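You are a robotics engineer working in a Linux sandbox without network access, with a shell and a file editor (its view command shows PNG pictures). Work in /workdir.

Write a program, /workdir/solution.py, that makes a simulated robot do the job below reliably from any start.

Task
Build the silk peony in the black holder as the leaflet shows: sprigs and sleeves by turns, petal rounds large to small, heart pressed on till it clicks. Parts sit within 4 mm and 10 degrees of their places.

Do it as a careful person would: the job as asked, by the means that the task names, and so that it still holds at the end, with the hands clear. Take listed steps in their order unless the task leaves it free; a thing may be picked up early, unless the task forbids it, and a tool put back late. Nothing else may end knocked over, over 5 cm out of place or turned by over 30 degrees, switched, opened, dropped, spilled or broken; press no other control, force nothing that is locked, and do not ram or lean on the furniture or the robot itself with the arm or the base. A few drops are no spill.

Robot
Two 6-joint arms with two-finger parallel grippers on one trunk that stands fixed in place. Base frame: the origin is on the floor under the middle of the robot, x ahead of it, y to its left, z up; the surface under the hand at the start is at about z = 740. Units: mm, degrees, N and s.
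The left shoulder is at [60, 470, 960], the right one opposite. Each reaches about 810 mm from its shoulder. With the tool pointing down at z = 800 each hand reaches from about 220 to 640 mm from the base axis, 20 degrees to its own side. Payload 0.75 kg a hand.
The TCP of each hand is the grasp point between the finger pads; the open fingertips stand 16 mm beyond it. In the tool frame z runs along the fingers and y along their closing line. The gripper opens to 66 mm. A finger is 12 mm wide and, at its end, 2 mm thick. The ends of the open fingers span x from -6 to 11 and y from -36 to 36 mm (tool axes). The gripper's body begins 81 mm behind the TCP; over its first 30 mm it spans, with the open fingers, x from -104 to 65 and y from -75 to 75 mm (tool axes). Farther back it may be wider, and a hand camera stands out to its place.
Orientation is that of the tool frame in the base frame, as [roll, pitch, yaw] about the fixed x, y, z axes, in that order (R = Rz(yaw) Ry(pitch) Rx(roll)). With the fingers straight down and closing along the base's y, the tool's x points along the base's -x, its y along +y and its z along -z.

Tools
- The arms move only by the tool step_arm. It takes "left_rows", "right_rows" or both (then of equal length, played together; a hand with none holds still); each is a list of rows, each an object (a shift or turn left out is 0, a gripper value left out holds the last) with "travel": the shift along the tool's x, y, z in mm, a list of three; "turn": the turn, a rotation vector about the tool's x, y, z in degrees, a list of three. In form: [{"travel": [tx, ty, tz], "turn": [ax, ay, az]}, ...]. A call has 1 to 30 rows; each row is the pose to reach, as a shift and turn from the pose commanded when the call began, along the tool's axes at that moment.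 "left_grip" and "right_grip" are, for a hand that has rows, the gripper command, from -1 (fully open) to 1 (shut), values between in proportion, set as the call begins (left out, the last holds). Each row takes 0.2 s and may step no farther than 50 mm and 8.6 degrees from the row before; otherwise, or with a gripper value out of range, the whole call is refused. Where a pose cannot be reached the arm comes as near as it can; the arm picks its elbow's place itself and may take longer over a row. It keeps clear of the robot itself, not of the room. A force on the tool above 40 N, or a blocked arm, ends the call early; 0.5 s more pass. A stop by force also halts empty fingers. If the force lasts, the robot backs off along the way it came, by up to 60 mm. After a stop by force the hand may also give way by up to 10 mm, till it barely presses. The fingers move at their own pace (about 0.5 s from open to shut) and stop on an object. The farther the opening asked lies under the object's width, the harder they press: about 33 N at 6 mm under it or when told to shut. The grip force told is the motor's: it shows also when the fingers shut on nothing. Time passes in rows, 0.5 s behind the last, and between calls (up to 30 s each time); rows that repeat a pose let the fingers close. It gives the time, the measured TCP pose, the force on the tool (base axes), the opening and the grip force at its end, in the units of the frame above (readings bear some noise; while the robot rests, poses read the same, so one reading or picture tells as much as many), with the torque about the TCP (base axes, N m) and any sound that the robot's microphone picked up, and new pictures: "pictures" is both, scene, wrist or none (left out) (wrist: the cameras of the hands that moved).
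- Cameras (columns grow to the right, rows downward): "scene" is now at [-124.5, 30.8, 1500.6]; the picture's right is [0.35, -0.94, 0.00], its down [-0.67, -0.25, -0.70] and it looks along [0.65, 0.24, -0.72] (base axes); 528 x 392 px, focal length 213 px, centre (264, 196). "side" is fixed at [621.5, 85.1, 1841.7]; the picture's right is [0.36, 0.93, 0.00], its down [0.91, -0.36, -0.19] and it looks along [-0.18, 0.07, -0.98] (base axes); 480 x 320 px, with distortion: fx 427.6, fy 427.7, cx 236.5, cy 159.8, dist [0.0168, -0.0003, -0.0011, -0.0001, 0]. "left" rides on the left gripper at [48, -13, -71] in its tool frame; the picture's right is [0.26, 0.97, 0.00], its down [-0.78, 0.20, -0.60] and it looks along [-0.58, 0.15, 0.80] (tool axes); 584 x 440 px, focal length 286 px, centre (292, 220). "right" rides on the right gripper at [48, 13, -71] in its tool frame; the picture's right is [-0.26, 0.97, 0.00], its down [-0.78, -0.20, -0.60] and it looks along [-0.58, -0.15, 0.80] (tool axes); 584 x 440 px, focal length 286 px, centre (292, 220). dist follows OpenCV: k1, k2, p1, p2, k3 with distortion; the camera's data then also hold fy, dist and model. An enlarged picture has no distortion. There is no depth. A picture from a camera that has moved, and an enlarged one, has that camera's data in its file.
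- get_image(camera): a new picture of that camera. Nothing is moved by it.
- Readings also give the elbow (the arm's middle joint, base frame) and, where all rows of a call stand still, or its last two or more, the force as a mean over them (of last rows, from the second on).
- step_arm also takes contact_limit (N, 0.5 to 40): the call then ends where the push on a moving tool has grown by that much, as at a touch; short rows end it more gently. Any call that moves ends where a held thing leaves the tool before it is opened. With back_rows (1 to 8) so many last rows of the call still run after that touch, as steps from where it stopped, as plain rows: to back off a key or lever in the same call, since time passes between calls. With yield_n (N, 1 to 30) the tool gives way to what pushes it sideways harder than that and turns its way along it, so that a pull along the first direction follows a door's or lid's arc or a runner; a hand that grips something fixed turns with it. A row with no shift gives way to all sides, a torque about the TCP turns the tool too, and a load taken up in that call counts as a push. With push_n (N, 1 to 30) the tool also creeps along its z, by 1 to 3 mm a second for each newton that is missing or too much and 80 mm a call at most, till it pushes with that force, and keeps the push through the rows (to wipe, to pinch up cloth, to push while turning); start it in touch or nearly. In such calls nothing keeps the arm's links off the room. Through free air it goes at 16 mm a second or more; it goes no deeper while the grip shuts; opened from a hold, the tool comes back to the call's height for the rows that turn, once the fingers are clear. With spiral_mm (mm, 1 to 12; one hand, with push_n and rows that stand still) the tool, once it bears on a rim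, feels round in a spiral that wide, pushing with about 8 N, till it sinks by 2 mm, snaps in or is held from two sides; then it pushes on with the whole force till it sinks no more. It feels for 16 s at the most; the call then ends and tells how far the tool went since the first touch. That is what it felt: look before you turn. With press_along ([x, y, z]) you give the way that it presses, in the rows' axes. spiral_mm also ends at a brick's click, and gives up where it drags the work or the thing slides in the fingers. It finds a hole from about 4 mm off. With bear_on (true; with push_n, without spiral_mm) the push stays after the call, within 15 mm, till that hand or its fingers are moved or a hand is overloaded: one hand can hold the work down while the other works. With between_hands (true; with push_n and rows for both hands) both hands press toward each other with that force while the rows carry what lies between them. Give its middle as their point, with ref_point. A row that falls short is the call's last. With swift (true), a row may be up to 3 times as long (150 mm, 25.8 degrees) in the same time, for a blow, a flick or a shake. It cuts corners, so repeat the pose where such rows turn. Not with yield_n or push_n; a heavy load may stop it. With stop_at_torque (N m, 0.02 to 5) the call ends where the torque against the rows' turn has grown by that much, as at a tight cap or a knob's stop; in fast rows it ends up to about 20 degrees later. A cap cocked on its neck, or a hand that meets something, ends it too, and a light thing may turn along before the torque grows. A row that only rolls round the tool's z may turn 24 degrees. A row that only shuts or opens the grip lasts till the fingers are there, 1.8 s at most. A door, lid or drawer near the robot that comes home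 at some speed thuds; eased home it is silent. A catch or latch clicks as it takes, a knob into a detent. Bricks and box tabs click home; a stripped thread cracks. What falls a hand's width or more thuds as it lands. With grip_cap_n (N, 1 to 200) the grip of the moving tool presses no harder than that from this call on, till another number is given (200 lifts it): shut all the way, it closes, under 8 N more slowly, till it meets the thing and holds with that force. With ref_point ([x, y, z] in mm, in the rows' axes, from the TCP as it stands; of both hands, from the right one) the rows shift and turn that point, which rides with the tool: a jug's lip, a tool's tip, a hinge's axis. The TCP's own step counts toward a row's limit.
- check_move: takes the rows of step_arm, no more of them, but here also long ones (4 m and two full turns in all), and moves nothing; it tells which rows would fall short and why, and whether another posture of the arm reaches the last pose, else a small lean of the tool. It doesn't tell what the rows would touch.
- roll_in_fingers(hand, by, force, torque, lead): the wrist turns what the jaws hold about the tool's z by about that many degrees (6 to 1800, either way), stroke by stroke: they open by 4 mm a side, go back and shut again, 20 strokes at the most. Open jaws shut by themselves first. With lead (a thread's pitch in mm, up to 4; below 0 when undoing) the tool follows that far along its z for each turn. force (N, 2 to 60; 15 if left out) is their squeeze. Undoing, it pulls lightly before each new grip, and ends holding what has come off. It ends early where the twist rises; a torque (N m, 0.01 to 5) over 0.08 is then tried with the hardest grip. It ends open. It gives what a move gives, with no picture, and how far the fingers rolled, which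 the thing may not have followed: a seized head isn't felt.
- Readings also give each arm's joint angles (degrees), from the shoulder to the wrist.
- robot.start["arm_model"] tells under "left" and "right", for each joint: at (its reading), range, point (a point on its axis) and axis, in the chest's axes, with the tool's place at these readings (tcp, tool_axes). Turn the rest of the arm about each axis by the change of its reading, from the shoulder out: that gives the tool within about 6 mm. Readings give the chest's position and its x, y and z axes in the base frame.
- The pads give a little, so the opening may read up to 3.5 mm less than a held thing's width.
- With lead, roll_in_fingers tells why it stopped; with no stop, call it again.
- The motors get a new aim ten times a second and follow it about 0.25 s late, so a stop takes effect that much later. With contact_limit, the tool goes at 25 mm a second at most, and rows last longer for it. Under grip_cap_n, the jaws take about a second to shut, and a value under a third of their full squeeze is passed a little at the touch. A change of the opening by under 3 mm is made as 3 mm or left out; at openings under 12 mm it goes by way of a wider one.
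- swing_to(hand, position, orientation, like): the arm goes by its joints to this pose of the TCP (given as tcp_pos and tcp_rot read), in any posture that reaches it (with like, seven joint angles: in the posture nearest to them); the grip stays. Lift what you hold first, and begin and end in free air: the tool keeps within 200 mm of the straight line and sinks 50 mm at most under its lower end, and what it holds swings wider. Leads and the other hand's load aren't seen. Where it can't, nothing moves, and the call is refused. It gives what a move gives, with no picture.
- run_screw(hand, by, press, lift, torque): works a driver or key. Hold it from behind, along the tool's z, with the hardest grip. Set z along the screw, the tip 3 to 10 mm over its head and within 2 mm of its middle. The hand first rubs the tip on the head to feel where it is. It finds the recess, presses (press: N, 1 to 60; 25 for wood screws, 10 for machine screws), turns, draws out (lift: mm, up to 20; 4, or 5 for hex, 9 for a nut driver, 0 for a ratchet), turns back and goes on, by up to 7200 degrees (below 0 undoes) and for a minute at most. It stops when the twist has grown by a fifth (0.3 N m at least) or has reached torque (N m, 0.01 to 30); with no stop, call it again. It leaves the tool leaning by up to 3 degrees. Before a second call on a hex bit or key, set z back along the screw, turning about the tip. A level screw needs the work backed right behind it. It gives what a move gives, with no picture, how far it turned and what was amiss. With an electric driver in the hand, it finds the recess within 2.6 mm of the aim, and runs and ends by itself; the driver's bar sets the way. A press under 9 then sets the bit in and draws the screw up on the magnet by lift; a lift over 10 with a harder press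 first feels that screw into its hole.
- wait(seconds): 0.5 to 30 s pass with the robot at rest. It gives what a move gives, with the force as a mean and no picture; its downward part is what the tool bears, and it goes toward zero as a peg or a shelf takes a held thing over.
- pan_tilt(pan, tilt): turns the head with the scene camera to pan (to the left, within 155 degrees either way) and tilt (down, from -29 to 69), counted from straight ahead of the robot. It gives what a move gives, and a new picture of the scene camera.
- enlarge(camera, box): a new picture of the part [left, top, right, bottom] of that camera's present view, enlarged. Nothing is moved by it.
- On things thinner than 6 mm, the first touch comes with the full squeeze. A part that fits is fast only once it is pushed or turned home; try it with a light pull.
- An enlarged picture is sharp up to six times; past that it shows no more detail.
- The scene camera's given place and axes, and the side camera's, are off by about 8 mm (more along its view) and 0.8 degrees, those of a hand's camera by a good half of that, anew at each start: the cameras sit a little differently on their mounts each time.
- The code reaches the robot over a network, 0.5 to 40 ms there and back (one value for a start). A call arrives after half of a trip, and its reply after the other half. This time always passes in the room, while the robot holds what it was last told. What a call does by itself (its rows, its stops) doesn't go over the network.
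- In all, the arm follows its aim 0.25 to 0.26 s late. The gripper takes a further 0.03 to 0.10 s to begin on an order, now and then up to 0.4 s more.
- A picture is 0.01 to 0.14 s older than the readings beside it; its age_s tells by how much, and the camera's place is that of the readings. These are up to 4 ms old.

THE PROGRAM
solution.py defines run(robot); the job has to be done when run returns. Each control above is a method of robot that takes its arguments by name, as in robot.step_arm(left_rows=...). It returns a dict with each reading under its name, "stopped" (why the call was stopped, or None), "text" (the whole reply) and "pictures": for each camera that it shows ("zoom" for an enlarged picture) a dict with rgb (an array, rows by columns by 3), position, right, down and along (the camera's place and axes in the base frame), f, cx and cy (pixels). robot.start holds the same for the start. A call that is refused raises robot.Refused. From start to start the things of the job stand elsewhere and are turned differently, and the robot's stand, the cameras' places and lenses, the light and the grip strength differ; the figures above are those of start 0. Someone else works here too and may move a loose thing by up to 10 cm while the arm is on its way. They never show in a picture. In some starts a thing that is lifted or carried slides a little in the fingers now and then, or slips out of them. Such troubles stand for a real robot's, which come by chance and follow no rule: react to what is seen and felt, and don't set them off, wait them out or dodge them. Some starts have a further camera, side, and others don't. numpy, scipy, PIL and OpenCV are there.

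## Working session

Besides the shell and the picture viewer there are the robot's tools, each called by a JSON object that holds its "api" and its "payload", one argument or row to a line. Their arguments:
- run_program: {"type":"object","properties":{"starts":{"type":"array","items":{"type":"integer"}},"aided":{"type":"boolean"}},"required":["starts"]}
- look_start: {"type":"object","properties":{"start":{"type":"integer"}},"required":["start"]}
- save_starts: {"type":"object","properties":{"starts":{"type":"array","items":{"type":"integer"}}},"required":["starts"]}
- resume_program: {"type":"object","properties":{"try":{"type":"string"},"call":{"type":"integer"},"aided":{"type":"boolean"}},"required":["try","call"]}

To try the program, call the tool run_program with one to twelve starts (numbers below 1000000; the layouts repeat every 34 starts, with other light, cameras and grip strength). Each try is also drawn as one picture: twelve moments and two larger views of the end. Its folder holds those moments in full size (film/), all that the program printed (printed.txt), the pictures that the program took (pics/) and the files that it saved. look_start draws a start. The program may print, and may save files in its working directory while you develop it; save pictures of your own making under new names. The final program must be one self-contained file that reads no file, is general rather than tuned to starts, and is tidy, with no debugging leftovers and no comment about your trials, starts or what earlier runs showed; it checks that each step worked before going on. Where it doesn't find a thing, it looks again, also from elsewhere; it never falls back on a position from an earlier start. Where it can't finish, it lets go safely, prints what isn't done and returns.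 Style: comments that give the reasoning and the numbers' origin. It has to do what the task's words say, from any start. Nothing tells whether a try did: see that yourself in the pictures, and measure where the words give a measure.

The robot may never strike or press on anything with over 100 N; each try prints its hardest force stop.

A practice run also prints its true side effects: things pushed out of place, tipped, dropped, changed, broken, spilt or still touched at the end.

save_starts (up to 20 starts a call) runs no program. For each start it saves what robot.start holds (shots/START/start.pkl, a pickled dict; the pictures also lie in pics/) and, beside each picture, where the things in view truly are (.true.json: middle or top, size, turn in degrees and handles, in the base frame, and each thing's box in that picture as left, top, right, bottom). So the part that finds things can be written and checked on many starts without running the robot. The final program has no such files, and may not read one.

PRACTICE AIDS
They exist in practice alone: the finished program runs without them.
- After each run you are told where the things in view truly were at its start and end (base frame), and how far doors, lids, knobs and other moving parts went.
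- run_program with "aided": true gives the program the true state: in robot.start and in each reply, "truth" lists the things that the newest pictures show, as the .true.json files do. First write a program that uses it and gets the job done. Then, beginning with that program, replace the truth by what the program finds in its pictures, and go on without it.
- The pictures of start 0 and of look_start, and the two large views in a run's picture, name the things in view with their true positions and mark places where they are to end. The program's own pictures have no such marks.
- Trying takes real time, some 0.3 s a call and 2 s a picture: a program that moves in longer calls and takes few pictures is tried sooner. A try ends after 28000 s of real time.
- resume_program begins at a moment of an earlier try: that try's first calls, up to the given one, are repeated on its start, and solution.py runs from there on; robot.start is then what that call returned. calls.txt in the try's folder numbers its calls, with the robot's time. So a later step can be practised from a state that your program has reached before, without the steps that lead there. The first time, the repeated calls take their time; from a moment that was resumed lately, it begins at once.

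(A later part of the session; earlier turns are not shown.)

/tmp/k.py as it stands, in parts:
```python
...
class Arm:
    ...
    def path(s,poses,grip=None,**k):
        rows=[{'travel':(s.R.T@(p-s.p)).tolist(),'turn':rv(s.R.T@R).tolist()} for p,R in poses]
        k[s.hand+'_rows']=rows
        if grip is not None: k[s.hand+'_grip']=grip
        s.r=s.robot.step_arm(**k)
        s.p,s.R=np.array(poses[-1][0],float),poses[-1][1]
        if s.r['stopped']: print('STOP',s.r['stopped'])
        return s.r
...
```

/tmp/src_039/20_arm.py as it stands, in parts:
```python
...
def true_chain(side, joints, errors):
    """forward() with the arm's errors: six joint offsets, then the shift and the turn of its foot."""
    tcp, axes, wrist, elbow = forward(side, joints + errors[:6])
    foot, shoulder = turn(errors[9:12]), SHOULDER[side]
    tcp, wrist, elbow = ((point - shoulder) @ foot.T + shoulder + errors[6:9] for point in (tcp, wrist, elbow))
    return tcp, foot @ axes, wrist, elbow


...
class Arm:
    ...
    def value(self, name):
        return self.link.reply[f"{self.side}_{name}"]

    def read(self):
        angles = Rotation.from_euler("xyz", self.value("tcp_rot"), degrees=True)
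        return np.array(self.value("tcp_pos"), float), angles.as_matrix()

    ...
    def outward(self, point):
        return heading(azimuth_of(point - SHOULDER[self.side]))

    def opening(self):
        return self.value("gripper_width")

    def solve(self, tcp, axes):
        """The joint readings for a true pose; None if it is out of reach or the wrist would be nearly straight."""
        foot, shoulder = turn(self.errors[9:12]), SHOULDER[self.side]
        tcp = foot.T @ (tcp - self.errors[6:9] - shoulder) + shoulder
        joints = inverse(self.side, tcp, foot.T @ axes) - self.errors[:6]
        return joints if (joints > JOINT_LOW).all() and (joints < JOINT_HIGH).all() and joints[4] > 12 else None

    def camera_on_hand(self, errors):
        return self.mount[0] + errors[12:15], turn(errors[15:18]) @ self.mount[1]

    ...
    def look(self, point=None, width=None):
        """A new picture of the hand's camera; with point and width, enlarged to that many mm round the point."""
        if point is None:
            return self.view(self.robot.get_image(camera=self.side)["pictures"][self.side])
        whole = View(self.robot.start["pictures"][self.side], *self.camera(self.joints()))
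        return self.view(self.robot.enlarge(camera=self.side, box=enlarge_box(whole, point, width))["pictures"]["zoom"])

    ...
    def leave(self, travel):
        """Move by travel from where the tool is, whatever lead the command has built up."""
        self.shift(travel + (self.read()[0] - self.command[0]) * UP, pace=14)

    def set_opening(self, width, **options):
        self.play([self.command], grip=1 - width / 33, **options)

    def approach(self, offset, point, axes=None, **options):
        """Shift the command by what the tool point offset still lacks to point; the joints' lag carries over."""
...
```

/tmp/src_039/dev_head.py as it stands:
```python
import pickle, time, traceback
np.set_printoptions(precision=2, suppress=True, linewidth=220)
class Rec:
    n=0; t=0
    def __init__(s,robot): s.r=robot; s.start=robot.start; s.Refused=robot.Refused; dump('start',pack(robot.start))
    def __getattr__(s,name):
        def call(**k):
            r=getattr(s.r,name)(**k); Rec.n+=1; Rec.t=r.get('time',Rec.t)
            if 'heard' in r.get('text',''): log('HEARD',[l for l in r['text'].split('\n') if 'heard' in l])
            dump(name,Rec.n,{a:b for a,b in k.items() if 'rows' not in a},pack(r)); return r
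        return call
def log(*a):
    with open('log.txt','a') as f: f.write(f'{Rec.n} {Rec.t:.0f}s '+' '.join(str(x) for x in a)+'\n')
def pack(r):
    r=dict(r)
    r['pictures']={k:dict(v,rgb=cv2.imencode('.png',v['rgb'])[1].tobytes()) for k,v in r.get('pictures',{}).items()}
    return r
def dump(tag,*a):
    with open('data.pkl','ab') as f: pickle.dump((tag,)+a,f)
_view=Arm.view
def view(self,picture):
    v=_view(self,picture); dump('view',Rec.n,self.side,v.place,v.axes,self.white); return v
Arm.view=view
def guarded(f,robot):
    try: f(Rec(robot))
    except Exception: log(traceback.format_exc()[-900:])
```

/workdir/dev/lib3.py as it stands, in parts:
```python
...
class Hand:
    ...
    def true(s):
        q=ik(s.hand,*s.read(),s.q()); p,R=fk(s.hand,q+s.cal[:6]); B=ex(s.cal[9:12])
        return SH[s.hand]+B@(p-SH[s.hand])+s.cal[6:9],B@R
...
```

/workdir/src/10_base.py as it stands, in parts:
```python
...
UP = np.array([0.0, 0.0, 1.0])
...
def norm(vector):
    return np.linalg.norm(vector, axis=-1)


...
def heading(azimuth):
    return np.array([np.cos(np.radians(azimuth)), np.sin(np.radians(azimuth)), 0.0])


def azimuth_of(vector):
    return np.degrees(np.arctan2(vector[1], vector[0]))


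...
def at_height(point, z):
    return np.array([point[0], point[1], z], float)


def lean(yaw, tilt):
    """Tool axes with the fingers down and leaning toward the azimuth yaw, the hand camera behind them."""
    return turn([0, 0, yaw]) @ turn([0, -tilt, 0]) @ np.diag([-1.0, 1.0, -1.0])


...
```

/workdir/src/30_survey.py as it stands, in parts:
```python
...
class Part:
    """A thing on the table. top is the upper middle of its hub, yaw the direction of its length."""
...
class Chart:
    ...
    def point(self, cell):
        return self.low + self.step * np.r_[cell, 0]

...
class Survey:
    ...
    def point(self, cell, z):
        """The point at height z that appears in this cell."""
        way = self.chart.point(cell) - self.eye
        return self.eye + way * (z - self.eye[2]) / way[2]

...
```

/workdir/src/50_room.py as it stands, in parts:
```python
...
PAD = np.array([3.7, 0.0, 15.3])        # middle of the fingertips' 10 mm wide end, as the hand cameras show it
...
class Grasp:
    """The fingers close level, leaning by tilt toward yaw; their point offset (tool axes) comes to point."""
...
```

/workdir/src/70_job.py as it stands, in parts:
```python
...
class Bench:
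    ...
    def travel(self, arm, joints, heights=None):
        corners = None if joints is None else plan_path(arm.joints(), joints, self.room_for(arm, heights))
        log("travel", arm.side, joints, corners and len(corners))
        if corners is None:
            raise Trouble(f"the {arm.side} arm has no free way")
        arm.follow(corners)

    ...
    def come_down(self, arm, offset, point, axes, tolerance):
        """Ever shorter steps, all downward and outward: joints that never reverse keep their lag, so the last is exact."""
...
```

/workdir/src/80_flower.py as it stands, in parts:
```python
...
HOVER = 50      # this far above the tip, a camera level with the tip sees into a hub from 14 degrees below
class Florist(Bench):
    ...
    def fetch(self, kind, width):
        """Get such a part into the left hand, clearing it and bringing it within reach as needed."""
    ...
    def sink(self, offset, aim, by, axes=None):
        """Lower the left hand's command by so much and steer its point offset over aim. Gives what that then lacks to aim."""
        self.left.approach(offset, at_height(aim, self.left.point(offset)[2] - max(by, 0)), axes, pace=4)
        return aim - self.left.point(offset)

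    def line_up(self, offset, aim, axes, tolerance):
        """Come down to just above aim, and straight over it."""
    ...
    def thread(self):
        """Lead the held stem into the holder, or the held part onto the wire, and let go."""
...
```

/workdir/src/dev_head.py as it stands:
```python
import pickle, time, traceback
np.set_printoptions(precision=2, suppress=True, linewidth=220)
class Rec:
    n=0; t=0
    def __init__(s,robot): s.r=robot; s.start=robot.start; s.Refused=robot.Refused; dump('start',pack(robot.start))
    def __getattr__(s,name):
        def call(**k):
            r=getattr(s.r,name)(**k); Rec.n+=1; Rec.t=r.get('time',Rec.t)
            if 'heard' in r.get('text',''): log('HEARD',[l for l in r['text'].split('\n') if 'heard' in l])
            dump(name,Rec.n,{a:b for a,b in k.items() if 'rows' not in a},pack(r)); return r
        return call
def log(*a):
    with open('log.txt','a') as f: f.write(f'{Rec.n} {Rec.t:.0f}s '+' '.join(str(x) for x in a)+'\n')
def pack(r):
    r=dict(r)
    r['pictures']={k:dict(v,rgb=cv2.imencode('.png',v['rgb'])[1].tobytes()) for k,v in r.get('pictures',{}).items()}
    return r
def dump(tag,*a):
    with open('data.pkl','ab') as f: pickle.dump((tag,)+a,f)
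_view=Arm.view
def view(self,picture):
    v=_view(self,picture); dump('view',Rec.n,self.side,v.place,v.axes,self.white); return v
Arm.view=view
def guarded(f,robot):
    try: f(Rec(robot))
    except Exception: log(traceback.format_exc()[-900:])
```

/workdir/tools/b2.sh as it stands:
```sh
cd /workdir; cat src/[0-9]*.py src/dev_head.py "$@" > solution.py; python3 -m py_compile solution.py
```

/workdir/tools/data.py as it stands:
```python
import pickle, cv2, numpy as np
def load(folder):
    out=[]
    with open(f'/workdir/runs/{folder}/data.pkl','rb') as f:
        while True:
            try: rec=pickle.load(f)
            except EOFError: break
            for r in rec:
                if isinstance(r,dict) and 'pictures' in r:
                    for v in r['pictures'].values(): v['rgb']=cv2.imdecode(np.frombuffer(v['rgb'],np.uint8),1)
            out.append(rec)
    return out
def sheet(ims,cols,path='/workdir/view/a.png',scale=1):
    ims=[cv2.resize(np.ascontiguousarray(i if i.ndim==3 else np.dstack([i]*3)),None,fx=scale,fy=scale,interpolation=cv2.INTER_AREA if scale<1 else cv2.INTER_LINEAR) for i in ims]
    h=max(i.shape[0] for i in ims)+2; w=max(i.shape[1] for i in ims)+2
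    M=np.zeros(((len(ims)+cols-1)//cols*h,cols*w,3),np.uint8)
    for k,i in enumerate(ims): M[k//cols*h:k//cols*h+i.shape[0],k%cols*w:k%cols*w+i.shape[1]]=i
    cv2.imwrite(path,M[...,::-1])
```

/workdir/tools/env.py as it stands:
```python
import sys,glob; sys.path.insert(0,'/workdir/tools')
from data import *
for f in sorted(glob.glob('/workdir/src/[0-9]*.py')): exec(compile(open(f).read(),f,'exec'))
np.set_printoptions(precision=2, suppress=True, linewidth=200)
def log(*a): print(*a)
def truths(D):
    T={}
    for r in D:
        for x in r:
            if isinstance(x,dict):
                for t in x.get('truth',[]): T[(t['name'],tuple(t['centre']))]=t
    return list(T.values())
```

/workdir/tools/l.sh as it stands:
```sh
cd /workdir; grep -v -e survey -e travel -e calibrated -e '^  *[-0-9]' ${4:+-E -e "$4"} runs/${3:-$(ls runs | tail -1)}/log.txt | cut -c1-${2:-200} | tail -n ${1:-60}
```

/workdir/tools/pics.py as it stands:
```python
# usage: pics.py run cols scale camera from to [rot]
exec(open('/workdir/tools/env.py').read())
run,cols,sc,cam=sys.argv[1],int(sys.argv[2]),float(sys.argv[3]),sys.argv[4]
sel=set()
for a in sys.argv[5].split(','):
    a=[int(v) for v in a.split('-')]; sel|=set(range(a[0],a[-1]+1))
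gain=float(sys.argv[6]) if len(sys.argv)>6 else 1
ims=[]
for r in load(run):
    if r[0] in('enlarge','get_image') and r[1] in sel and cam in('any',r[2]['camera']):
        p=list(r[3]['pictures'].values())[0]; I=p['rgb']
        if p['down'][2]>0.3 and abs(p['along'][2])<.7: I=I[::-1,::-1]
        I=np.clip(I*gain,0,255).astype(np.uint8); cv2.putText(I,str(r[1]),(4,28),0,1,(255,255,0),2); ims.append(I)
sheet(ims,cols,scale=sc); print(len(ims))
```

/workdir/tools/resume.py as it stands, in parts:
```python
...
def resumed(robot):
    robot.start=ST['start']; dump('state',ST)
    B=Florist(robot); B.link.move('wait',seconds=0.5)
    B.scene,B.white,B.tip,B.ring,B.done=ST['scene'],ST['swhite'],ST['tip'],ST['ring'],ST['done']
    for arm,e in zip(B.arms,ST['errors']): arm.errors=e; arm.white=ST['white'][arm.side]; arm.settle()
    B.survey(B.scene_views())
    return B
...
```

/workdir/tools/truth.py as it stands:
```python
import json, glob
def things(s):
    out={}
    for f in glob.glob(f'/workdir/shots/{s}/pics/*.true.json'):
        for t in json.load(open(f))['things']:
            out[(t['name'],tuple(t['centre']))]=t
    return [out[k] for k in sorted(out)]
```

```bash
cd /workdir && cat > /tmp/t1.py <<'E'
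exec(open('/workdir/tools/env.py').read())
D=load('044_start11')
for r in D:
    if r[0]=='step_arm':
        if r[1] in (118,): print(r[1],r[3]['text'],[k for k in r[3]])
        ex=[l for l in r[3]['text'].split('\n') if not re.match(r'(left_|right_|time|chest|head)',l)]
        if ex and r[1]<135: print(r[1],ex)
E
python3 /tmp/t1.py | cut -c1-400 | head -40; cat runs/044_start11/printed.txt | head; ls runs/044_start11/film
```

```text
4 ["left joints allow a turn about the tool's z of: [170.0, -170.0]"]
5 ["right joints allow a turn about the tool's z of: [170.0, -170.0]"]
14 ["right joints allow a turn about the tool's z of: [170.0, -170.0]"]
15 ["right joints allow a turn about the tool's z of: [130.0, -210.0]"]
17 ["right joints allow a turn about the tool's z of: [140.0, -210.0]"]
19 ["right joints allow a turn about the tool's z of: [140.0, -210.0]"]
20 ["right joints allow a turn about the tool's z of: [130.0, -210.0]"]
21 ["right joints allow a turn about the tool's z of: [140.0, -210.0]"]
22 ["right joints allow a turn about the tool's z of: [130.0, -220.0]"]
23 ["right joints allow a turn about the tool's z of: [130.0, -220.0]"]
24 ["right joints allow a turn about the tool's z of: [130.0, -220.0]"]
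25 ["right joints allow a turn about the tool's z of: [130.0, -220.0]"]
26 ["right joints allow a turn about the tool's z of: [130.0, -220.0]"]
27 ["right joints allow a turn about the tool's z of: [140.0, -200.0]"]
28 ["right joints allow a turn about the tool's z of: [170.0, -170.0]"]
29 ["right joints allow a turn about the tool's z of: [180.0, -170.0]"]
30 ["right joints allow a turn about the tool's z of: [180.0, -170.0]"]
31 ["right joints allow a turn about the tool's z of: [170.0, -170.0]"]
32 ["right joints allow a turn about the tool's z of: [170.0, -170.0]"]
33 ["right joints allow a turn about the tool's z of: [170.0, -170.0]"]
34 ["right joints allow a turn about the tool's z of: [170.0, -170.0]"]
35 ["right joints allow a turn about the tool's z of: [170.0, -170.0]"]
36 ["right joints allow a turn about the tool's z of: [170.0, -170.0]"]
37 ["right joints allow a turn about the tool's z of: [170.0, -170.0]"]
38 ["right joints allow a turn about the tool's z of: [170.0, -170.0]"]
39 ["left joints allow a turn about the tool's z of: [170.0, -170.0]"]
40 ["left joints allow a turn about the tool's z of: [160.0, -190.0]"]
42 ["left joints allow a turn about the tool's z of: [170.0, -170.0]"]
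44 ["left joints allow a turn about the tool's z of: [170.0, -170.0]"]
45 ["left joints allow a turn about the tool's z of: [170.0, -180.0]"]
46 ["left joints allow a turn about the tool's z of: [170.0, -180.0]"]
47 ["left joints allow a turn about the tool's z of: [170.0, -180.0]"]
48 ["left joints allow a turn about the tool's z of: [170.0, -180.0]"]
49 ["left joints allow a turn about the tool's z of: [170.0, -180.0]"]
50 ["left joints allow a turn about the tool's z of: [170.0, -180.0]"]
51 ["left joints allow a turn about the tool's z of: [170.0, -180.0]"]
52 ["left joints allow a turn about the tool's z of: [170.0, -170.0]"]
53 ["left joints allow a turn about the tool's z of: [170.0, -170.0]"]
54 ["left joints allow a turn about the tool's z of: [170.0, -170.0]"]
55 ["left joints allow a turn about the tool's z of: [170.0, -170.0]"]
00_1664s.png
01_1664s.png
02_1753s.png
03_1753s.png
04_1753s.png
05_1845s.png
06_1845s.png
07_1942s.png
08_1942s.png
09_1942s.png
10_1991s.png
11_1991s.png
```

View /workdir/runs/044_start11/film.png

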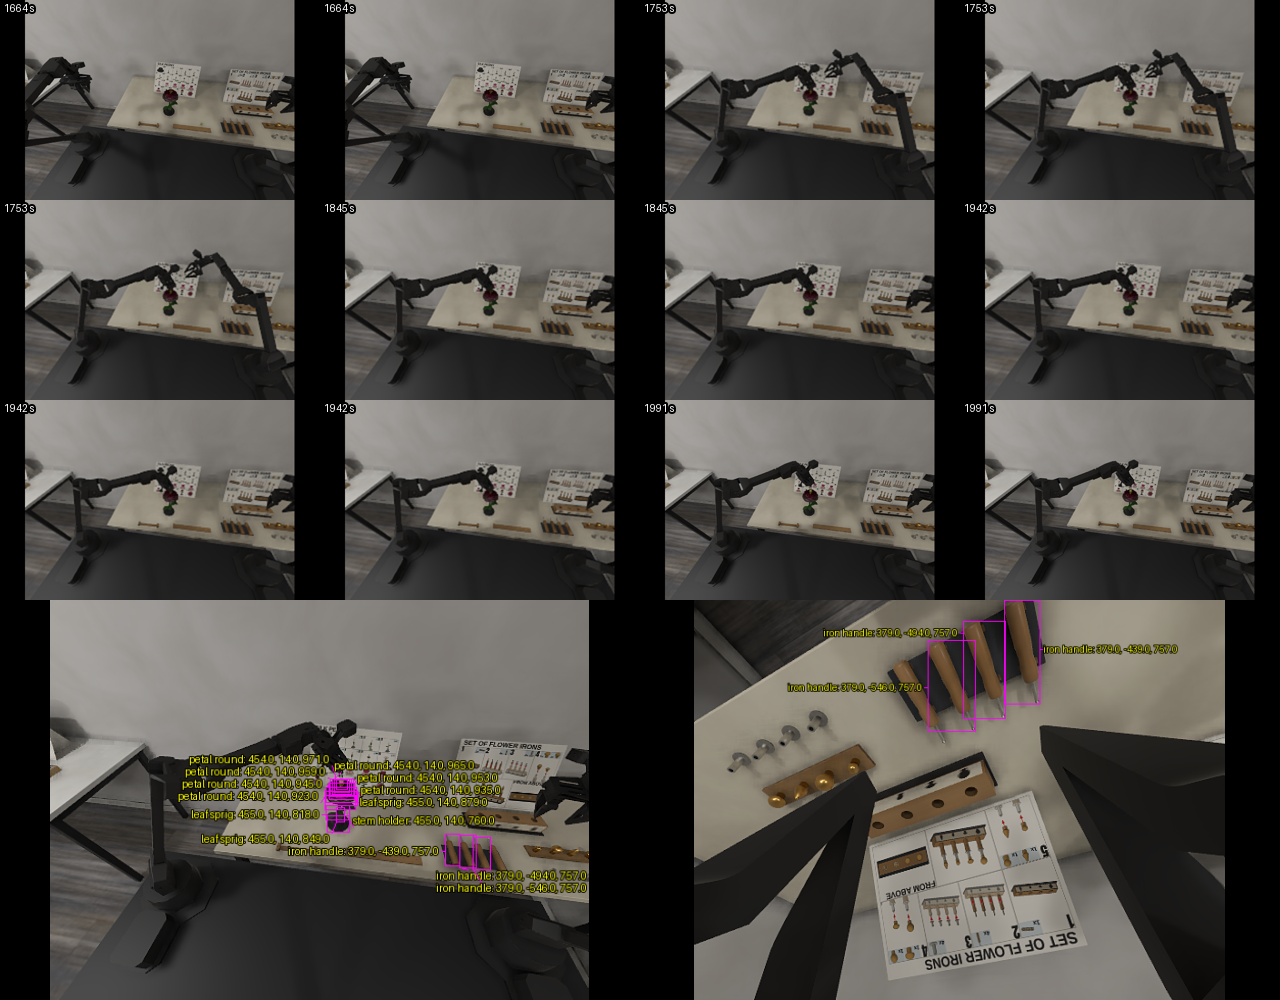

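```bash
cd /workdir && cat > /tmp/t1.py <<'E'
exec(open('/workdir/tools/env.py').read())
import collections
for run in sys.argv[1:]:
  D=load(run); C=collections.Counter(); K=collections.Counter()
  for r in D:
    if r[0]=='step_arm':
        if r[1] in (118,) and run[:3]=='044': print(r[1],r[3]['text'])
        for k in r[3]: K[k]+=1
        for l in r[3]['text'].split('\n'):
            if not re.match(r'(left|right|time|chest|head)',l): C[l[:60]]+=1; print(r[1],l[:200])
  print(K)
E
python3 /tmp/t1.py 044_start11 | cut -c1-700 | head -50; grep -h HEARD runs/*/log.txt | cut -c1-200 | head; grep -il -e click -e thud runs/*/printed.txt runs/*/log.txt | head
```

```text
118 time: 1796.9
left_tcp_pos: [454.8, 19.4, 1011.5]
left_tcp_rot: [-178.0, 33.8, 133.2]
left_wrist_force: [7.9, -9.4, 17.9]
left_ft_torque: [0.22, 0.15, 0.01]
left_gripper_width: 0.0
left_grip_force: 19.6
left_joint angles: [48.4, 26.9, 0.0, 67.6, 1.4, 51.8, 0.4]
left_elbow: [185.0, 329.2, 1200.9]
right_tcp_pos: [291.5, -518.5, 1075.9]
right_tcp_rot: [178.7, 9.1, 167.3]
right_wrist_force: [2.3, -1.3, -0.2]
right_ft_torque: [0.02, 0.02, -0.01]
right_gripper_width: 65.8
right_grip_force: 0.0
right_joint angles: [-13.0, -29.2, 0.0, 114.9, 1.4, 85.2, -0.5]
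right_elbow: [-32.1, -448.9, 1250.9]
left joints allow a turn about the tool's z of: [170.0, -170.0]
chest position: [-0.3, 0.1, 959.7]
chest axes: [[1.0, 0.0, 0.0002], [0.0, 1.0, 0.0], [-0.0002, 0.0, 1.0]]
head pan, tilt: [7.9, 47.1]
Counter({'stopped': 293, 'text': 293, 'time': 293, 'left_tcp_pos': 293, 'left_tcp_rot': 293, 'left_wrist_force': 293, 'left_ft_torque': 293, 'left_gripper_width': 293, 'left_grip_force': 293, 'left_joint angles': 293, 'left_elbow': 293, 'right_tcp_pos': 293, 'right_tcp_rot': 293, 'right_wrist_force': 293, 'right_ft_torque': 293, 'right_gripper_width': 293, 'right_grip_force': 293, 'right_joint angles': 293, 'right_elbow': 293, 'chest position': 293, 'chest axes': 293, 'head pan, tilt': 293, 'pictures': 293, "left joints allow a turn about the tool's z of": 263, "right joints allow a turn about the tool's z of": 30, 'left_mean force': 16, 'right_mean force': 16})
146 218s HEARD ['heard: thud']
178 259s HEARD ['heard: thud']
182 258s HEARD ['heard: thud']
1160 1520s HEARD ['heard: thud']
206 282s HEARD ['heard: thud']
224 311s HEARD ['heard: thud']
runs/020_start1/log.txt
runs/030_start1/log.txt
runs/032_start5/log.txt
runs/039_start11/log.txt
runs/039_start5/log.txt
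runs/039_start7/log.txt
runs/042_start1/log.txt
runs/044_start11/log.txt
```

```bash
cd /workdir && head -3 runs/044_start11/calls.txt; tail -2 runs/044_start11/calls.txt; python3 - <<'E'
import sys,json,glob; sys.path.insert(0,'tools')
from truth import things
for t in things(11):
    if t['name'] in('flower heart','stamen ring','flower stem'): print(t)
d=json.load(open(glob.glob('shots/11/pics/*scene*.true.json')[0])); print([k for k in d], {k:v for k,v in d.items() if k!='things'})
E
grep -l "heart" runs/*/log.txt runs/*/printed.txt | head -20; grep -E "heart|press|enter" runs/039_start*/log.txt | grep -v survey | grep -A14 "sight heart" | cut -c1-160 | head -40
```

```text
1 1.2 s pan_tilt
2 4.7 s step_arm
3 7.6 s step_arm
1542 1988.6 s step_arm
1543 1990.5 s step_arm
{'name': 'flower stem', 'centre': [297.0, 137.0, 757.0], 'size': [11.0, 11.0, 236.0], 'yaw': -178.0, 'tilt': 90, 'foot_top_z': [751.0, 764.0], 'box': [190, 0, 440, 64]}
['time_s', 'things'] {'time_s': 0.0}
runs/025_start1/log.txt
runs/026_start1/log.txt
runs/027_start1/log.txt
runs/028_start1/log.txt
runs/029_start1/log.txt
runs/030_start1/log.txt
runs/031_start21/log.txt
runs/032_start5/log.txt
runs/033_start5/log.txt
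runs/034_start5/log.txt
runs/035_start5/log.txt
runs/038_start5/log.txt
runs/039_start11/log.txt
runs/039_start4/log.txt
runs/039_start5/log.txt
runs/039_start7/log.txt
runs/040_start13/log.txt
runs/040_start2/log.txt
runs/040_start4/log.txt
runs/041_start10/log.txt
runs/039_start5/log.txt:1185 1556s sight heart tip [ 0.07 -0.34  0.04] 0.48 hole [ 1.06 -1.17 -0.17] 0.24
runs/039_start5/log.txt:1196 1566s enter [-0.18  0.32 -2.59] [6.8, -6.2, 3.7]
runs/039_start5/log.txt:1197 1567s enter [-0.55  0.65 -1.91] [6.7, -6.3, 3.7]
runs/039_start5/log.txt:1198 1568s enter [ 0.31 -0.34  2.42] [8.0, -6.8, 3.8]
runs/039_start5/log.txt:1199 1569s enter [ 0.39 -0.06  5.22] [7.5, -6.2, 3.5]
runs/039_start5/log.txt:1201 1570s press [0.03 0.17 5.39] [6.8, -5.5, 4.5] 0.43326578532025906
runs/039_start5/log.txt:1203 1570s press [-0.24  0.1   5.87] [6.1, -5.4, 4.3] -1.066734214679741
runs/039_start5/log.txt:1204 1571s press [-0.47  0.32  6.65] [5.2, -4.5, 4.7] -2.2667342146796727
runs/039_start5/log.txt:1205 1572s press [-1.72  1.21  6.89] [9.9, -9.5, 9.9] -3.966734214679718
runs/039_start5/log.txt:1207 1572s press [-0.02 -0.07  6.85] [9.9, -8.3, 10.1] -5.966734214679718
runs/039_start5/log.txt:1208 1573s press [-0.5   0.15  6.84] [9.1, -7.5, 10.5] -7.966734214679718
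runs/039_start5/log.txt:1209 1574s press [ 0.13 -0.53  6.91] [9.2, -8.2, 10.7] -9.866734214679695
runs/039_start5/log.txt:1211 1574s press [-0.25 -0.08  6.97] [10.1, -7.2, 12.1] -11.766734214679673
runs/039_start5/log.txt:1212 1575s press [-0.81  0.26  6.94] [7.9, -7.9, 12.5] -13.766734214679673
runs/039_start5/log.txt:1213 1576s press [-0.81  0.2   7.1 ] [8.9, -8.2, 14.4] -15.566734214679741
```

```bash
cd /workdir && python3 tools/resume.py 044_start11 17 && cat > dev/e16.py <<'E'
def main(robot):
    B=resumed(robot); arm=B.left; R=B.right
    R.set_opening(66)
    az=60; axes=lean(az,72); eye=B.tip+25*UP-170*heading(az)
    q=R.solve(eye-axes@R.camera_on_hand(R.errors)[0],axes); B.travel(R,q); R.approach(np.zeros(3),*true_chain('right',q,R.errors)[:2])
    def shot():
        R.look(B.tip+5*UP,50)
        r=robot.get_image(camera='right') if False else None
    shot()
    axes=lean(azimuth_of(arm.outward(B.tip)),10)
    corner=PAD+[np.clip(-30*axes[2,0],-4.5,4.5)*0.3,0,0]; aim=B.tip+10*UP
    arm.set_opening(0,grip_cap_n=200)
    B.travel(arm,arm.solve(aim+HOVER*UP-axes@corner,axes))
    for h in (34,22,14,9,6): B.sink(corner,aim,arm.point(corner)[2]-aim[2]-h,axes)
    shot()
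    for count in range(34):
        lack=B.sink(corner,aim,2.5)
        log('press',lack,arm.value('wrist_force'),round(arm.command[0][2]-arm.read()[0][2],1))
        if count%3==2: shot()
        if norm(arm.value('wrist_force'))>37: break
    arm.leave(HOVER*UP); shot()
    log([t for t in robot.get_image(camera='right').get('truth',[]) if t['name'] in('flower heart','stamen ring','flower stem')])
def run(robot): guarded(main,robot)
E
sh tools/b2.sh dev/r.py dev/e16.py
```

```text
044_start11 call 87
```

{"api": "resume_program", "payload": {
  "try": "044_start11",
  "call": 1275,
  "aided": true
}}

```text
start 11: the program ran to its end; ended at 1785 s after 18 calls; force stops 0; side effects: none; picture: runs/045_start11/film.png
truly, at the start (base frame, mm): stem holder middle [455.0, 14.0, 760.0], turned 0.0 degrees; flower stem middle [297.0, 137.0, 757.0], turned -178.0 degrees; leaf sprig middle [393.0, -245.0, 746.0], turned -90.0 degrees; stem sleeve middle [441.0, 87.0, 751.0], turned 168.0 degrees; leaf sprig middle [459.0, -280.0, 746.0], turned -95.0 degrees; stem sleeve middle [355.0, -180.0, 751.0], turned -14.0 degrees; leaf sprig middle [577.0, -277.0, 746.0], turned 126.0 degrees; stem sleeve middle [269.0, -360.0, 751.0], turned 133.0 degrees; calyx middle [361.0, -351.0, 746.0], turned 104.0 degrees; petal round middle [589.0, 400.0, 747.0], turned -179.0 degrees; petal round middle [433.0, 197.0, 751.0], turned 25.0 degrees; petal round middle [389.0, 363.0, 754.0], turned -115.0 degrees; petal round middle [614.0, 264.0, 754.0], turned 22.0 degrees; petal round middle [574.0, -20.0, 753.0], turned -85.0 degrees; petal round middle [414.0, -110.0, 752.0], turned -134.0 degrees; petal round middle [529.0, -118.0, 750.0], turned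 33.0 degrees
truly, at the end (base frame, mm): stem holder middle [455.0, 14.0, 760.0], turned 0.0 degrees; flower stem middle [455.0, 14.0, 868.0], turned -88.0 degrees; leaf sprig middle [455.0, 14.0, 818.0], turned -47.0 degrees; leaf sprig middle [455.0, 14.0, 849.0], turned -174.0 degrees; leaf sprig middle [456.0, 14.0, 879.0], turned -114.0 degrees; petal round middle [454.0, 14.0, 923.0], turned 141.0 degrees; petal round middle [455.0, 14.0, 935.0], turned 36.0 degrees; petal round middle [455.0, 14.0, 945.0], turned -117.0 degrees; petal round middle [455.0, 14.0, 953.0], turned -7.0 degrees; petal round middle [455.0, 14.0, 959.0], turned -66.0 degrees; petal round middle [455.0, 14.0, 965.0], turned -114.0 degrees; petal round middle [455.0, 14.0, 971.0], turned 47.0 degrees; stamen ring middle [455.0, 14.0, 976.0], turned 19.0 degrees; flower heart middle [455.0, 14.0, 988.0], turned 49.0 degrees; small parts board middle [314.0, -175.0, 747.0], turned -90.0 degrees; stem rest middle [297.0, 166.0, 750.0], turned -179.0 degrees
```

```bash
cd /workdir && tail -20 runs/045_start11/log.txt | cut -c1-200
```

```text
13 1776s survey [] 0
14 1779s travel right [  40.85    7.08  113.25  122.28   21.58 -126.64] 1
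18 1785s travel left None None
18 1785s Traceback (most recent call last):
  File "solution.py", line 1624, in guarded
    try: f(Rec(robot))
         ~^^^^^^^^^^^^
  File "solution.py", line 1648, in main
    B.travel(arm,arm.solve(aim+HOVER*UP-axes@corner,axes))
    ~~~~~~~~^^^^^^^^^^^^^^^^^^^^^^^^^^^^^^^^^^^^^^^^^^^^^^
  File "solution.py", line 985, in travel
    raise Trouble(f"the {arm.side} arm has no free way")
<run_path>.Trouble: the left arm has no free way
```

```bash
cd /workdir && sed -i 's/axes=lean(azimuth_of(arm.outward(B.tip)),10)/axes=lean(azimuth_of(arm.outward(B.tip)),24)/; s/4.5)\*0.3/4.5)/' dev/e16.py && sh tools/b2.sh dev/r.py dev/e16.py
```

```text
(no output)
```

{"api": "resume_program", "payload": {
  "try": "044_start11",
  "call": 1275,
  "aided": true
}}

```text
start 11: the program ran to its end; ended at 1818 s after 70 calls; force stops 0; side effects: none; picture: runs/046_start11/film.png
truly, at the start (base frame, mm): stem holder middle [455.0, 14.0, 760.0], turned 0.0 degrees; flower stem middle [297.0, 137.0, 757.0], turned -178.0 degrees; leaf sprig middle [393.0, -245.0, 746.0], turned -90.0 degrees; stem sleeve middle [441.0, 87.0, 751.0], turned 168.0 degrees; leaf sprig middle [459.0, -280.0, 746.0], turned -95.0 degrees; stem sleeve middle [355.0, -180.0, 751.0], turned -14.0 degrees; leaf sprig middle [577.0, -277.0, 746.0], turned 126.0 degrees; stem sleeve middle [269.0, -360.0, 751.0], turned 133.0 degrees; calyx middle [361.0, -351.0, 746.0], turned 104.0 degrees; petal round middle [589.0, 400.0, 747.0], turned -179.0 degrees; petal round middle [433.0, 197.0, 751.0], turned 25.0 degrees; petal round middle [389.0, 363.0, 754.0], turned -115.0 degrees; petal round middle [614.0, 264.0, 754.0], turned 22.0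 degrees; petal round middle [574.0, -20.0, 753.0], turned -85.0 degrees; petal round middle [414.0, -110.0, 752.0], turned -134.0 degrees; petal round middle [529.0, -118.0, 750.0], turned 33.0 degrees
truly, at the end (base frame, mm): stem holder middle [455.0, 14.0, 760.0], turned 0.0 degrees; leaf sprig middle [454.0, 15.0, 818.0], turned -47.0 degrees; leaf sprig middle [453.0, 16.0, 849.0], turned -174.0 degrees; leaf sprig middle [453.0, 16.0, 879.0], turned -114.0 degrees; petal round middle [451.0, 17.0, 923.0], turned 141.0 degrees; petal round middle [451.0, 18.0, 935.0], turned 36.0 degrees; petal round middle [451.0, 18.0, 945.0], turned -117.0 degrees; petal round middle [450.0, 18.0, 953.0], turned -7.0 degrees; petal round middle [451.0, 18.0, 959.0], turned -66.0 degrees; petal round middle [450.0, 19.0, 965.0], turned -114.0 degrees; petal round middle [450.0, 19.0, 971.0], turned 47.0 degrees; stamen ring middle [450.0, 19.0, 976.0], turned 19.0 degrees; flower heart middle [450.0, 19.0, 986.0], turned 49.0 degrees; small parts board middle [314.0, -175.0, 747.0], turned -90.0 degrees; stem rest middle [297.0, 166.0, 750.0], turned -179.0 degrees; leaflet middle [767.0, -23.0, 873.0], turned -95.0 degrees
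```

```bash
cd /workdir && sh tools/l.sh 45 400; python3 tools/pics.py $(ls runs | tail -1) 4 0.6 right 1-200 1.4
```

```text
26 1794s press [  0.68  -0.66 -10.54] [-5.8, 6.3, -5.4] 23.5
27 1795s press [ -0.19   0.44 -11.54] [1.6, -1.8, -0.1] 20.0
28 1796s press [-0.41  0.85 -7.85] [12.5, -13.2, 5.8] 21.2
30 1796s press [-0.14  0.34 -1.34] [14.5, -14.7, 5.7] 25.2
31 1797s press [-0.4   0.71 -1.15] [14.9, -16.0, 8.3] 22.9
32 1798s press [ 0.24 -0.02 -1.06] [14.6, -16.1, 8.0] 20.5
34 1798s press [ 0.1   0.22 -1.06] [14.0, -15.7, 9.6] 18.0
35 1799s press [-0.13  0.61 -0.97] [13.3, -16.3, 10.1] 15.6
36 1800s press [ 0.31  0.18 -0.78] [12.3, -14.0, 10.3] 13.3
38 1800s press [ 0.59 -0.2  -0.68] [11.0, -14.3, 10.9] 10.9
39 1801s press [ 0.44  0.21 -0.59] [11.0, -13.9, 12.4] 8.5
40 1802s press [-0.02  0.58 -0.6 ] [10.2, -13.3, 12.7] 6.0
42 1803s press [ 0.04  0.22 -0.51] [11.1, -13.0, 14.0] 3.6
43 1803s press [-0.03 -0.09 -0.63] [10.2, -11.6, 14.2] 1.0
44 1804s press [-0.46  0.46 -0.63] [10.1, -12.3, 15.2] -1.5
46 1805s press [ 0.17 -0.37 -0.45] [9.0, -11.7, 16.5] -3.8
47 1806s press [-0.06 -0.13 -0.56] [7.5, -9.0, 15.3] -6.4
48 1806s press [-1.01  0.84 -0.16] [7.9, -11.0, 17.4] -8.5
50 1807s press [ 0.05 -0.42  1.42] [9.3, -12.0, 19.6] -9.4
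51 1808s press [-0.17 -0.29  1.42] [6.4, -7.9, 17.3] -11.9
52 1808s press [-0.34  0.04  1.5 ] [8.7, -11.1, 20.0] -14.3
54 1809s press [-0.67  0.48  1.69] [8.3, -10.7, 21.1] -16.6
55 1810s press [-0.23 -0.25  1.47] [8.2, -10.4, 22.2] -19.3
56 1811s press [-0.48  0.12  1.56] [9.0, -9.4, 23.9] -21.7
58 1811s press [-0.63  0.79  1.75] [10.1, -10.6, 25.4] -24.0
59 1812s press [-0.38  0.56  1.73] [10.4, -10.7, 25.7] -26.5
60 1813s press [-0.26  0.35  1.61] [9.6, -10.8, 26.9] -29.1
62 1814s press [-0.41  0.62  1.59] [11.9, -11.0, 28.1] -31.6
63 1814s press [0.06 0.21 1.68] [10.0, -11.1, 30.1] -34.0
64 1815s press [0.1  0.18 1.66] [11.1, -12.2, 30.4] -36.5
66 1816s press [-0.54  0.95  1.74] [10.3, -11.0, 32.7] -38.9
67 1816s press [-0.2   0.62  1.72] [10.9, -14.5, 33.2] -41.4
70 1818s [{'name': 'stamen ring', 'centre': [450.0, 19.0, 976.0], 'size': [22.0, 22.0, 15.0], 'yaw': 19.0, 'tilt': 2, 'foot_top_z': [968.0, 985.0]}, {'name': 'flower heart', 'centre': [450.0, 19.0, 986.0], 'size': [16.0, 16.0, 16.0], 'yaw': 49.0, 'tilt': 2, 'foot_top_z': [977.0, 994.0]}]
14
```

View /workdir/view/a.png

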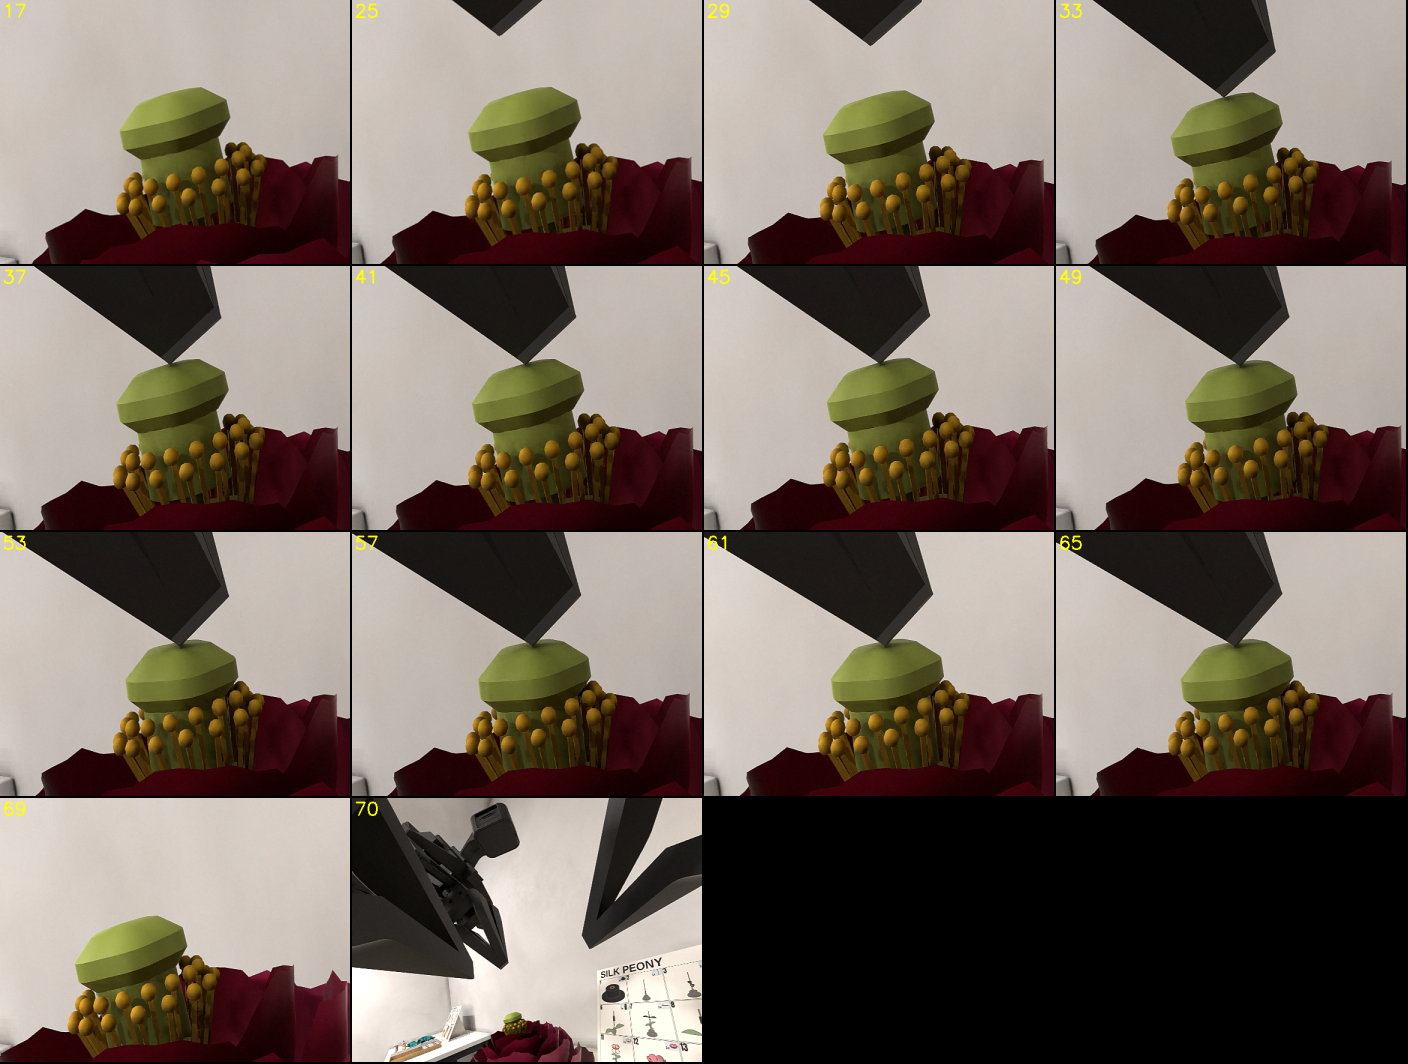

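```bash
cd /workdir && cat > /tmp/t1.py <<'E'
exec(open('/workdir/tools/env.py').read())
for run in sys.argv[1:]:
  D=load(run); print(run,' '.join('%.1f,%.1f'%tuple((r[4]-r[5])[:2]) for r in D if r[0]=='portrait'))
E
python3 /tmp/t1.py 042_start{1,5,11,22,31,2}; cat > dev/e17.py <<'E'
def main(robot):
    B=resumed(robot); arm=B.left; R=B.right
    R.set_opening(66)
    az=60; axes=lean(az,72); eye=B.tip+25*UP-190*heading(az)
    q=R.solve(eye-axes@R.camera_on_hand(R.errors)[0],axes); B.travel(R,q); R.approach(np.zeros(3),*true_chain('right',q,R.errors)[:2])
    def shot(tag):
        R.look(B.tip+5*UP,80)
        log(tag,[(t['name'],t['centre'],t['tilt']) for t in robot.get_image(camera='right').get('truth',[]) if t['name'] in('flower heart','stamen ring','flower stem')])
    shot('before')
    top=np.array([450,19,994.]); part=Part('heart',top); g=Grasp(part,azimuth_of(arm.outward(B.tip)),27)
    arm.set_opening(30)
    B.travel(arm,arm.solve(g.tcp+45*UP,g.axes))
    B.come_down(arm,g.offset,g.point+1.5*UP,g.axes,1.5); shot('around')
    arm.set_opening(0,grip_cap_n=200); shot('gripped %s'%arm.opening())
    for k in range(12):
        arm.approach(g.offset,at_height(B.tip,arm.point(g.offset)[2]+4)); log(arm.point(g.offset),arm.value('wrist_force'))
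        if arm.point(g.offset)[2]>g.point[2]+9: break
    shot('pulled')
    B.line_up(g.offset,at_height(B.tip,g.point[2]+1),g.axes,1); shot('lowered')
    arm.set_opening(30); arm.leave(50*UP); shot('released')
def run(robot): guarded(main,robot)
E
sh tools/b2.sh dev/r.py dev/e17.py
```

```text
042_start1 0.0,0.0 0.3,-0.2 0.5,-0.3 0.0,-0.7 0.3,-0.6 0.2,-0.3 0.3,-0.0 0.4,-0.5 0.7,-0.5 0.6,-0.5 0.6,-0.6 0.7,-0.4 0.6,-0.7 0.6,-0.7 0.7,-0.8 0.5,-0.5 0.5,-0.5 0.5,-0.5 0.5,-0.5 0.5,-0.5
042_start5 0.0,0.0 1.9,0.8 2.0,1.0 2.1,0.9 2.0,0.7 1.8,1.1 2.3,0.7 2.2,1.1 2.1,1.1 1.9,0.8 2.1,0.6 2.2,0.9 1.7,0.7 1.8,1.3 1.9,1.3 1.9,1.3 1.9,1.3 1.9,1.3 1.9,1.3
042_start11 0.0,0.0 0.4,0.1 0.2,0.2 0.2,0.1 0.3,0.0 0.2,-0.1 0.3,0.3 0.0,0.2 0.3,0.1 0.1,0.1 0.0,0.1 0.4,0.2 0.3,0.1 -0.0,0.0 -0.1,0.5 -0.1,0.8 -0.1,0.8 -0.1,0.8 -0.1,0.8 -0.1,0.8
042_start22 0.0,0.0 0.0,-0.3 -0.0,0.0 -0.0,0.0 0.4,-0.2 0.2,-0.0 0.3,-0.1 0.0,-0.2 0.2,-0.2 0.1,0.0 0.3,0.2 0.3,0.1 0.1,0.1 0.1,0.1 0.1,0.1 0.1,0.1 0.1,0.1
042_start31 0.0,0.0 0.3,-1.2 -0.2,-1.2 -0.2,-1.2 -0.2,-1.2 -0.2,-1.2 -0.2,-1.2
042_start2 0.0,0.0 -0.5,-0.3 -0.3,-0.3 -0.3,-0.3 -0.3,-0.3 -0.3,-0.3 -0.3,-0.3
```

{"api": "resume_program", "payload": {
  "try": "046_start11",
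  "call": 1345,
  "aided": true
}}

```text
start 11: the program ran to its end; ended at 1869 s after 61 calls; force stops 0; side effects: none; picture: runs/047_start11/film.png
truly, at the start (base frame, mm): stem holder middle [455.0, 14.0, 760.0], turned 0.0 degrees; flower stem middle [297.0, 137.0, 757.0], turned -178.0 degrees; leaf sprig middle [393.0, -245.0, 746.0], turned -90.0 degrees; stem sleeve middle [441.0, 87.0, 751.0], turned 168.0 degrees; leaf sprig middle [459.0, -280.0, 746.0], turned -95.0 degrees; stem sleeve middle [355.0, -180.0, 751.0], turned -14.0 degrees; leaf sprig middle [577.0, -277.0, 746.0], turned 126.0 degrees; stem sleeve middle [269.0, -360.0, 751.0], turned 133.0 degrees; calyx middle [361.0, -351.0, 746.0], turned 104.0 degrees; petal round middle [589.0, 400.0, 747.0], turned -179.0 degrees; petal round middle [433.0, 197.0, 751.0], turned 25.0 degrees; petal round middle [389.0, 363.0, 754.0], turned -115.0 degrees; petal round middle [614.0, 264.0, 754.0], turned 22.0 degrees; petal round middle [574.0, -20.0, 753.0], turned -85.0 degrees; petal round middle [414.0, -110.0, 752.0], turned -134.0 degrees; petal round middle [529.0, -118.0, 750.0], turned 33.0 degrees
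truly, at the end (base frame, mm): stem holder middle [455.0, 14.0, 760.0], turned 0.0 degrees; flower stem middle [455.0, 14.0, 868.0], turned -88.0 degrees; leaf sprig middle [455.0, 14.0, 818.0], turned -47.0 degrees; leaf sprig middle [455.0, 14.0, 849.0], turned -174.0 degrees; leaf sprig middle [456.0, 14.0, 879.0], turned -114.0 degrees; petal round middle [455.0, 13.0, 923.0], turned 141.0 degrees; petal round middle [455.0, 13.0, 935.0], turned 36.0 degrees; petal round middle [455.0, 14.0, 945.0], turned -117.0 degrees; petal round middle [455.0, 13.0, 953.0], turned -7.0 degrees; petal round middle [455.0, 13.0, 959.0], turned -66.0 degrees; petal round middle [455.0, 14.0, 965.0], turned -114.0 degrees; petal round middle [456.0, 13.0, 971.0], turned 47.0 degrees; stamen ring middle [456.0, 13.0, 977.0], turned 20.0 degrees; flower heart middle [462.0, -2.0, 986.0], turned 0.0 degrees; small parts board middle [314.0, -175.0, 747.0], turned -90.0 degrees; stem rest middle [297.0, 166.0, 750.0], turned -179.0 degrees
```

```bash
cd /workdir && sh tools/l.sh 45 400; python3 tools/pics.py $(ls runs | tail -1) 4 0.6 right 1-200 1.4
```

```text
18 1838s before [('stamen ring', [450.0, 19.0, 976.0], 2), ('flower heart', [450.0, 19.0, 986.0], 2)]
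26 1849s down [ 0.58  0.32 -0.17] [-0.92 -0.86 -0.16] [ 4.7  3.4 -6.2 -5.6  4.7  4.5]
28 1849s around [('stamen ring', [450.0, 19.0, 976.0], 2), ('flower heart', [450.0, 19.0, 986.0], 2)]
31 1850s gripped 14.8 [('stamen ring', [451.0, 19.0, 976.0], 2), ('flower heart', [450.0, 19.0, 985.0], 3)]
32 1851s [453.43  14.09 996.27] [-11.3, 12.7, -5.4]
33 1852s [ 456.51   10.87 1000.45] [-11.4, 13.9, -5.8]
35 1852s pulled [('flower stem', [455.0, 14.0, 868.0], 0), ('stamen ring', [456.0, 14.0, 976.0], 0), ('flower heart', [457.0, 12.0, 998.0], 4)]
55 1866s above 13 [ 0.37  0.19 -7.41]
57 1866s lowered [('flower stem', [455.0, 14.0, 868.0], 0), ('stamen ring', [455.0, 15.0, 976.0], 0), ('flower heart', [455.0, 12.0, 994.0], 0)]
61 1868s released [('flower stem', [455.0, 14.0, 868.0], 0), ('stamen ring', [456.0, 13.0, 977.0], 7), ('flower heart', [462.0, -2.0, 986.0], 137)]
12
```

```bash
cd /workdir && python3 tools/resume.py 042_start11 16 && cat > dev/e18.py <<'E'
def main(robot):
    B=resumed(robot); arm=B.left; R=B.right
    def shot(tag=None):
        R.look(B.tip+5*UP,50)
        if tag: log(tag,[(t['name'],t['centre'],t['tilt']) for t in robot.get_image(camera='right').get('truth',[]) if t['name'] in('flower heart','stamen ring','flower stem')])
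    let=B.let_go
    def let_go(away):
        if B.done<17: return let(away)
        aim,axes=B.last_entry; foot=B.held[2].foot
        az=55; ax=lean(az,72); eye=B.tip+25*UP-190*heading(az)
        q=R.solve(eye-ax@R.camera_on_hand(R.errors)[0],ax); B.travel(R,q); R.approach(np.zeros(3),*true_chain('right',q,R.errors)[:2])
        shot('before')
        for count in range(34):
            lack=B.sink(foot,aim,2.5)
            log('press',lack,arm.value('wrist_force'),round(arm.command[0][2]-arm.read()[0][2],1),arm.opening())
            if count%3==2: shot()
            if norm(arm.value('wrist_force'))>37 or 'click' in B.link.reply['text']: break
        shot('pressed')
        for count in range(30):
            lack=B.sink(foot,aim,0) if False else arm.approach(foot,at_height(aim,arm.point(foot)[2]+4))
            lack=aim-arm.point(foot)
            log('ease',lack,arm.value('wrist_force'),round(arm.command[0][2]-arm.read()[0][2],1))
            if lack[2]<2: break
        shot('pulled')
    B.let_go=let_go
    B.fetch('heart',0); B.thread()
def run(robot): guarded(main,robot)
E
sh tools/b2.sh dev/r.py dev/e18.py
```

```text
042_start11 call 1188
```

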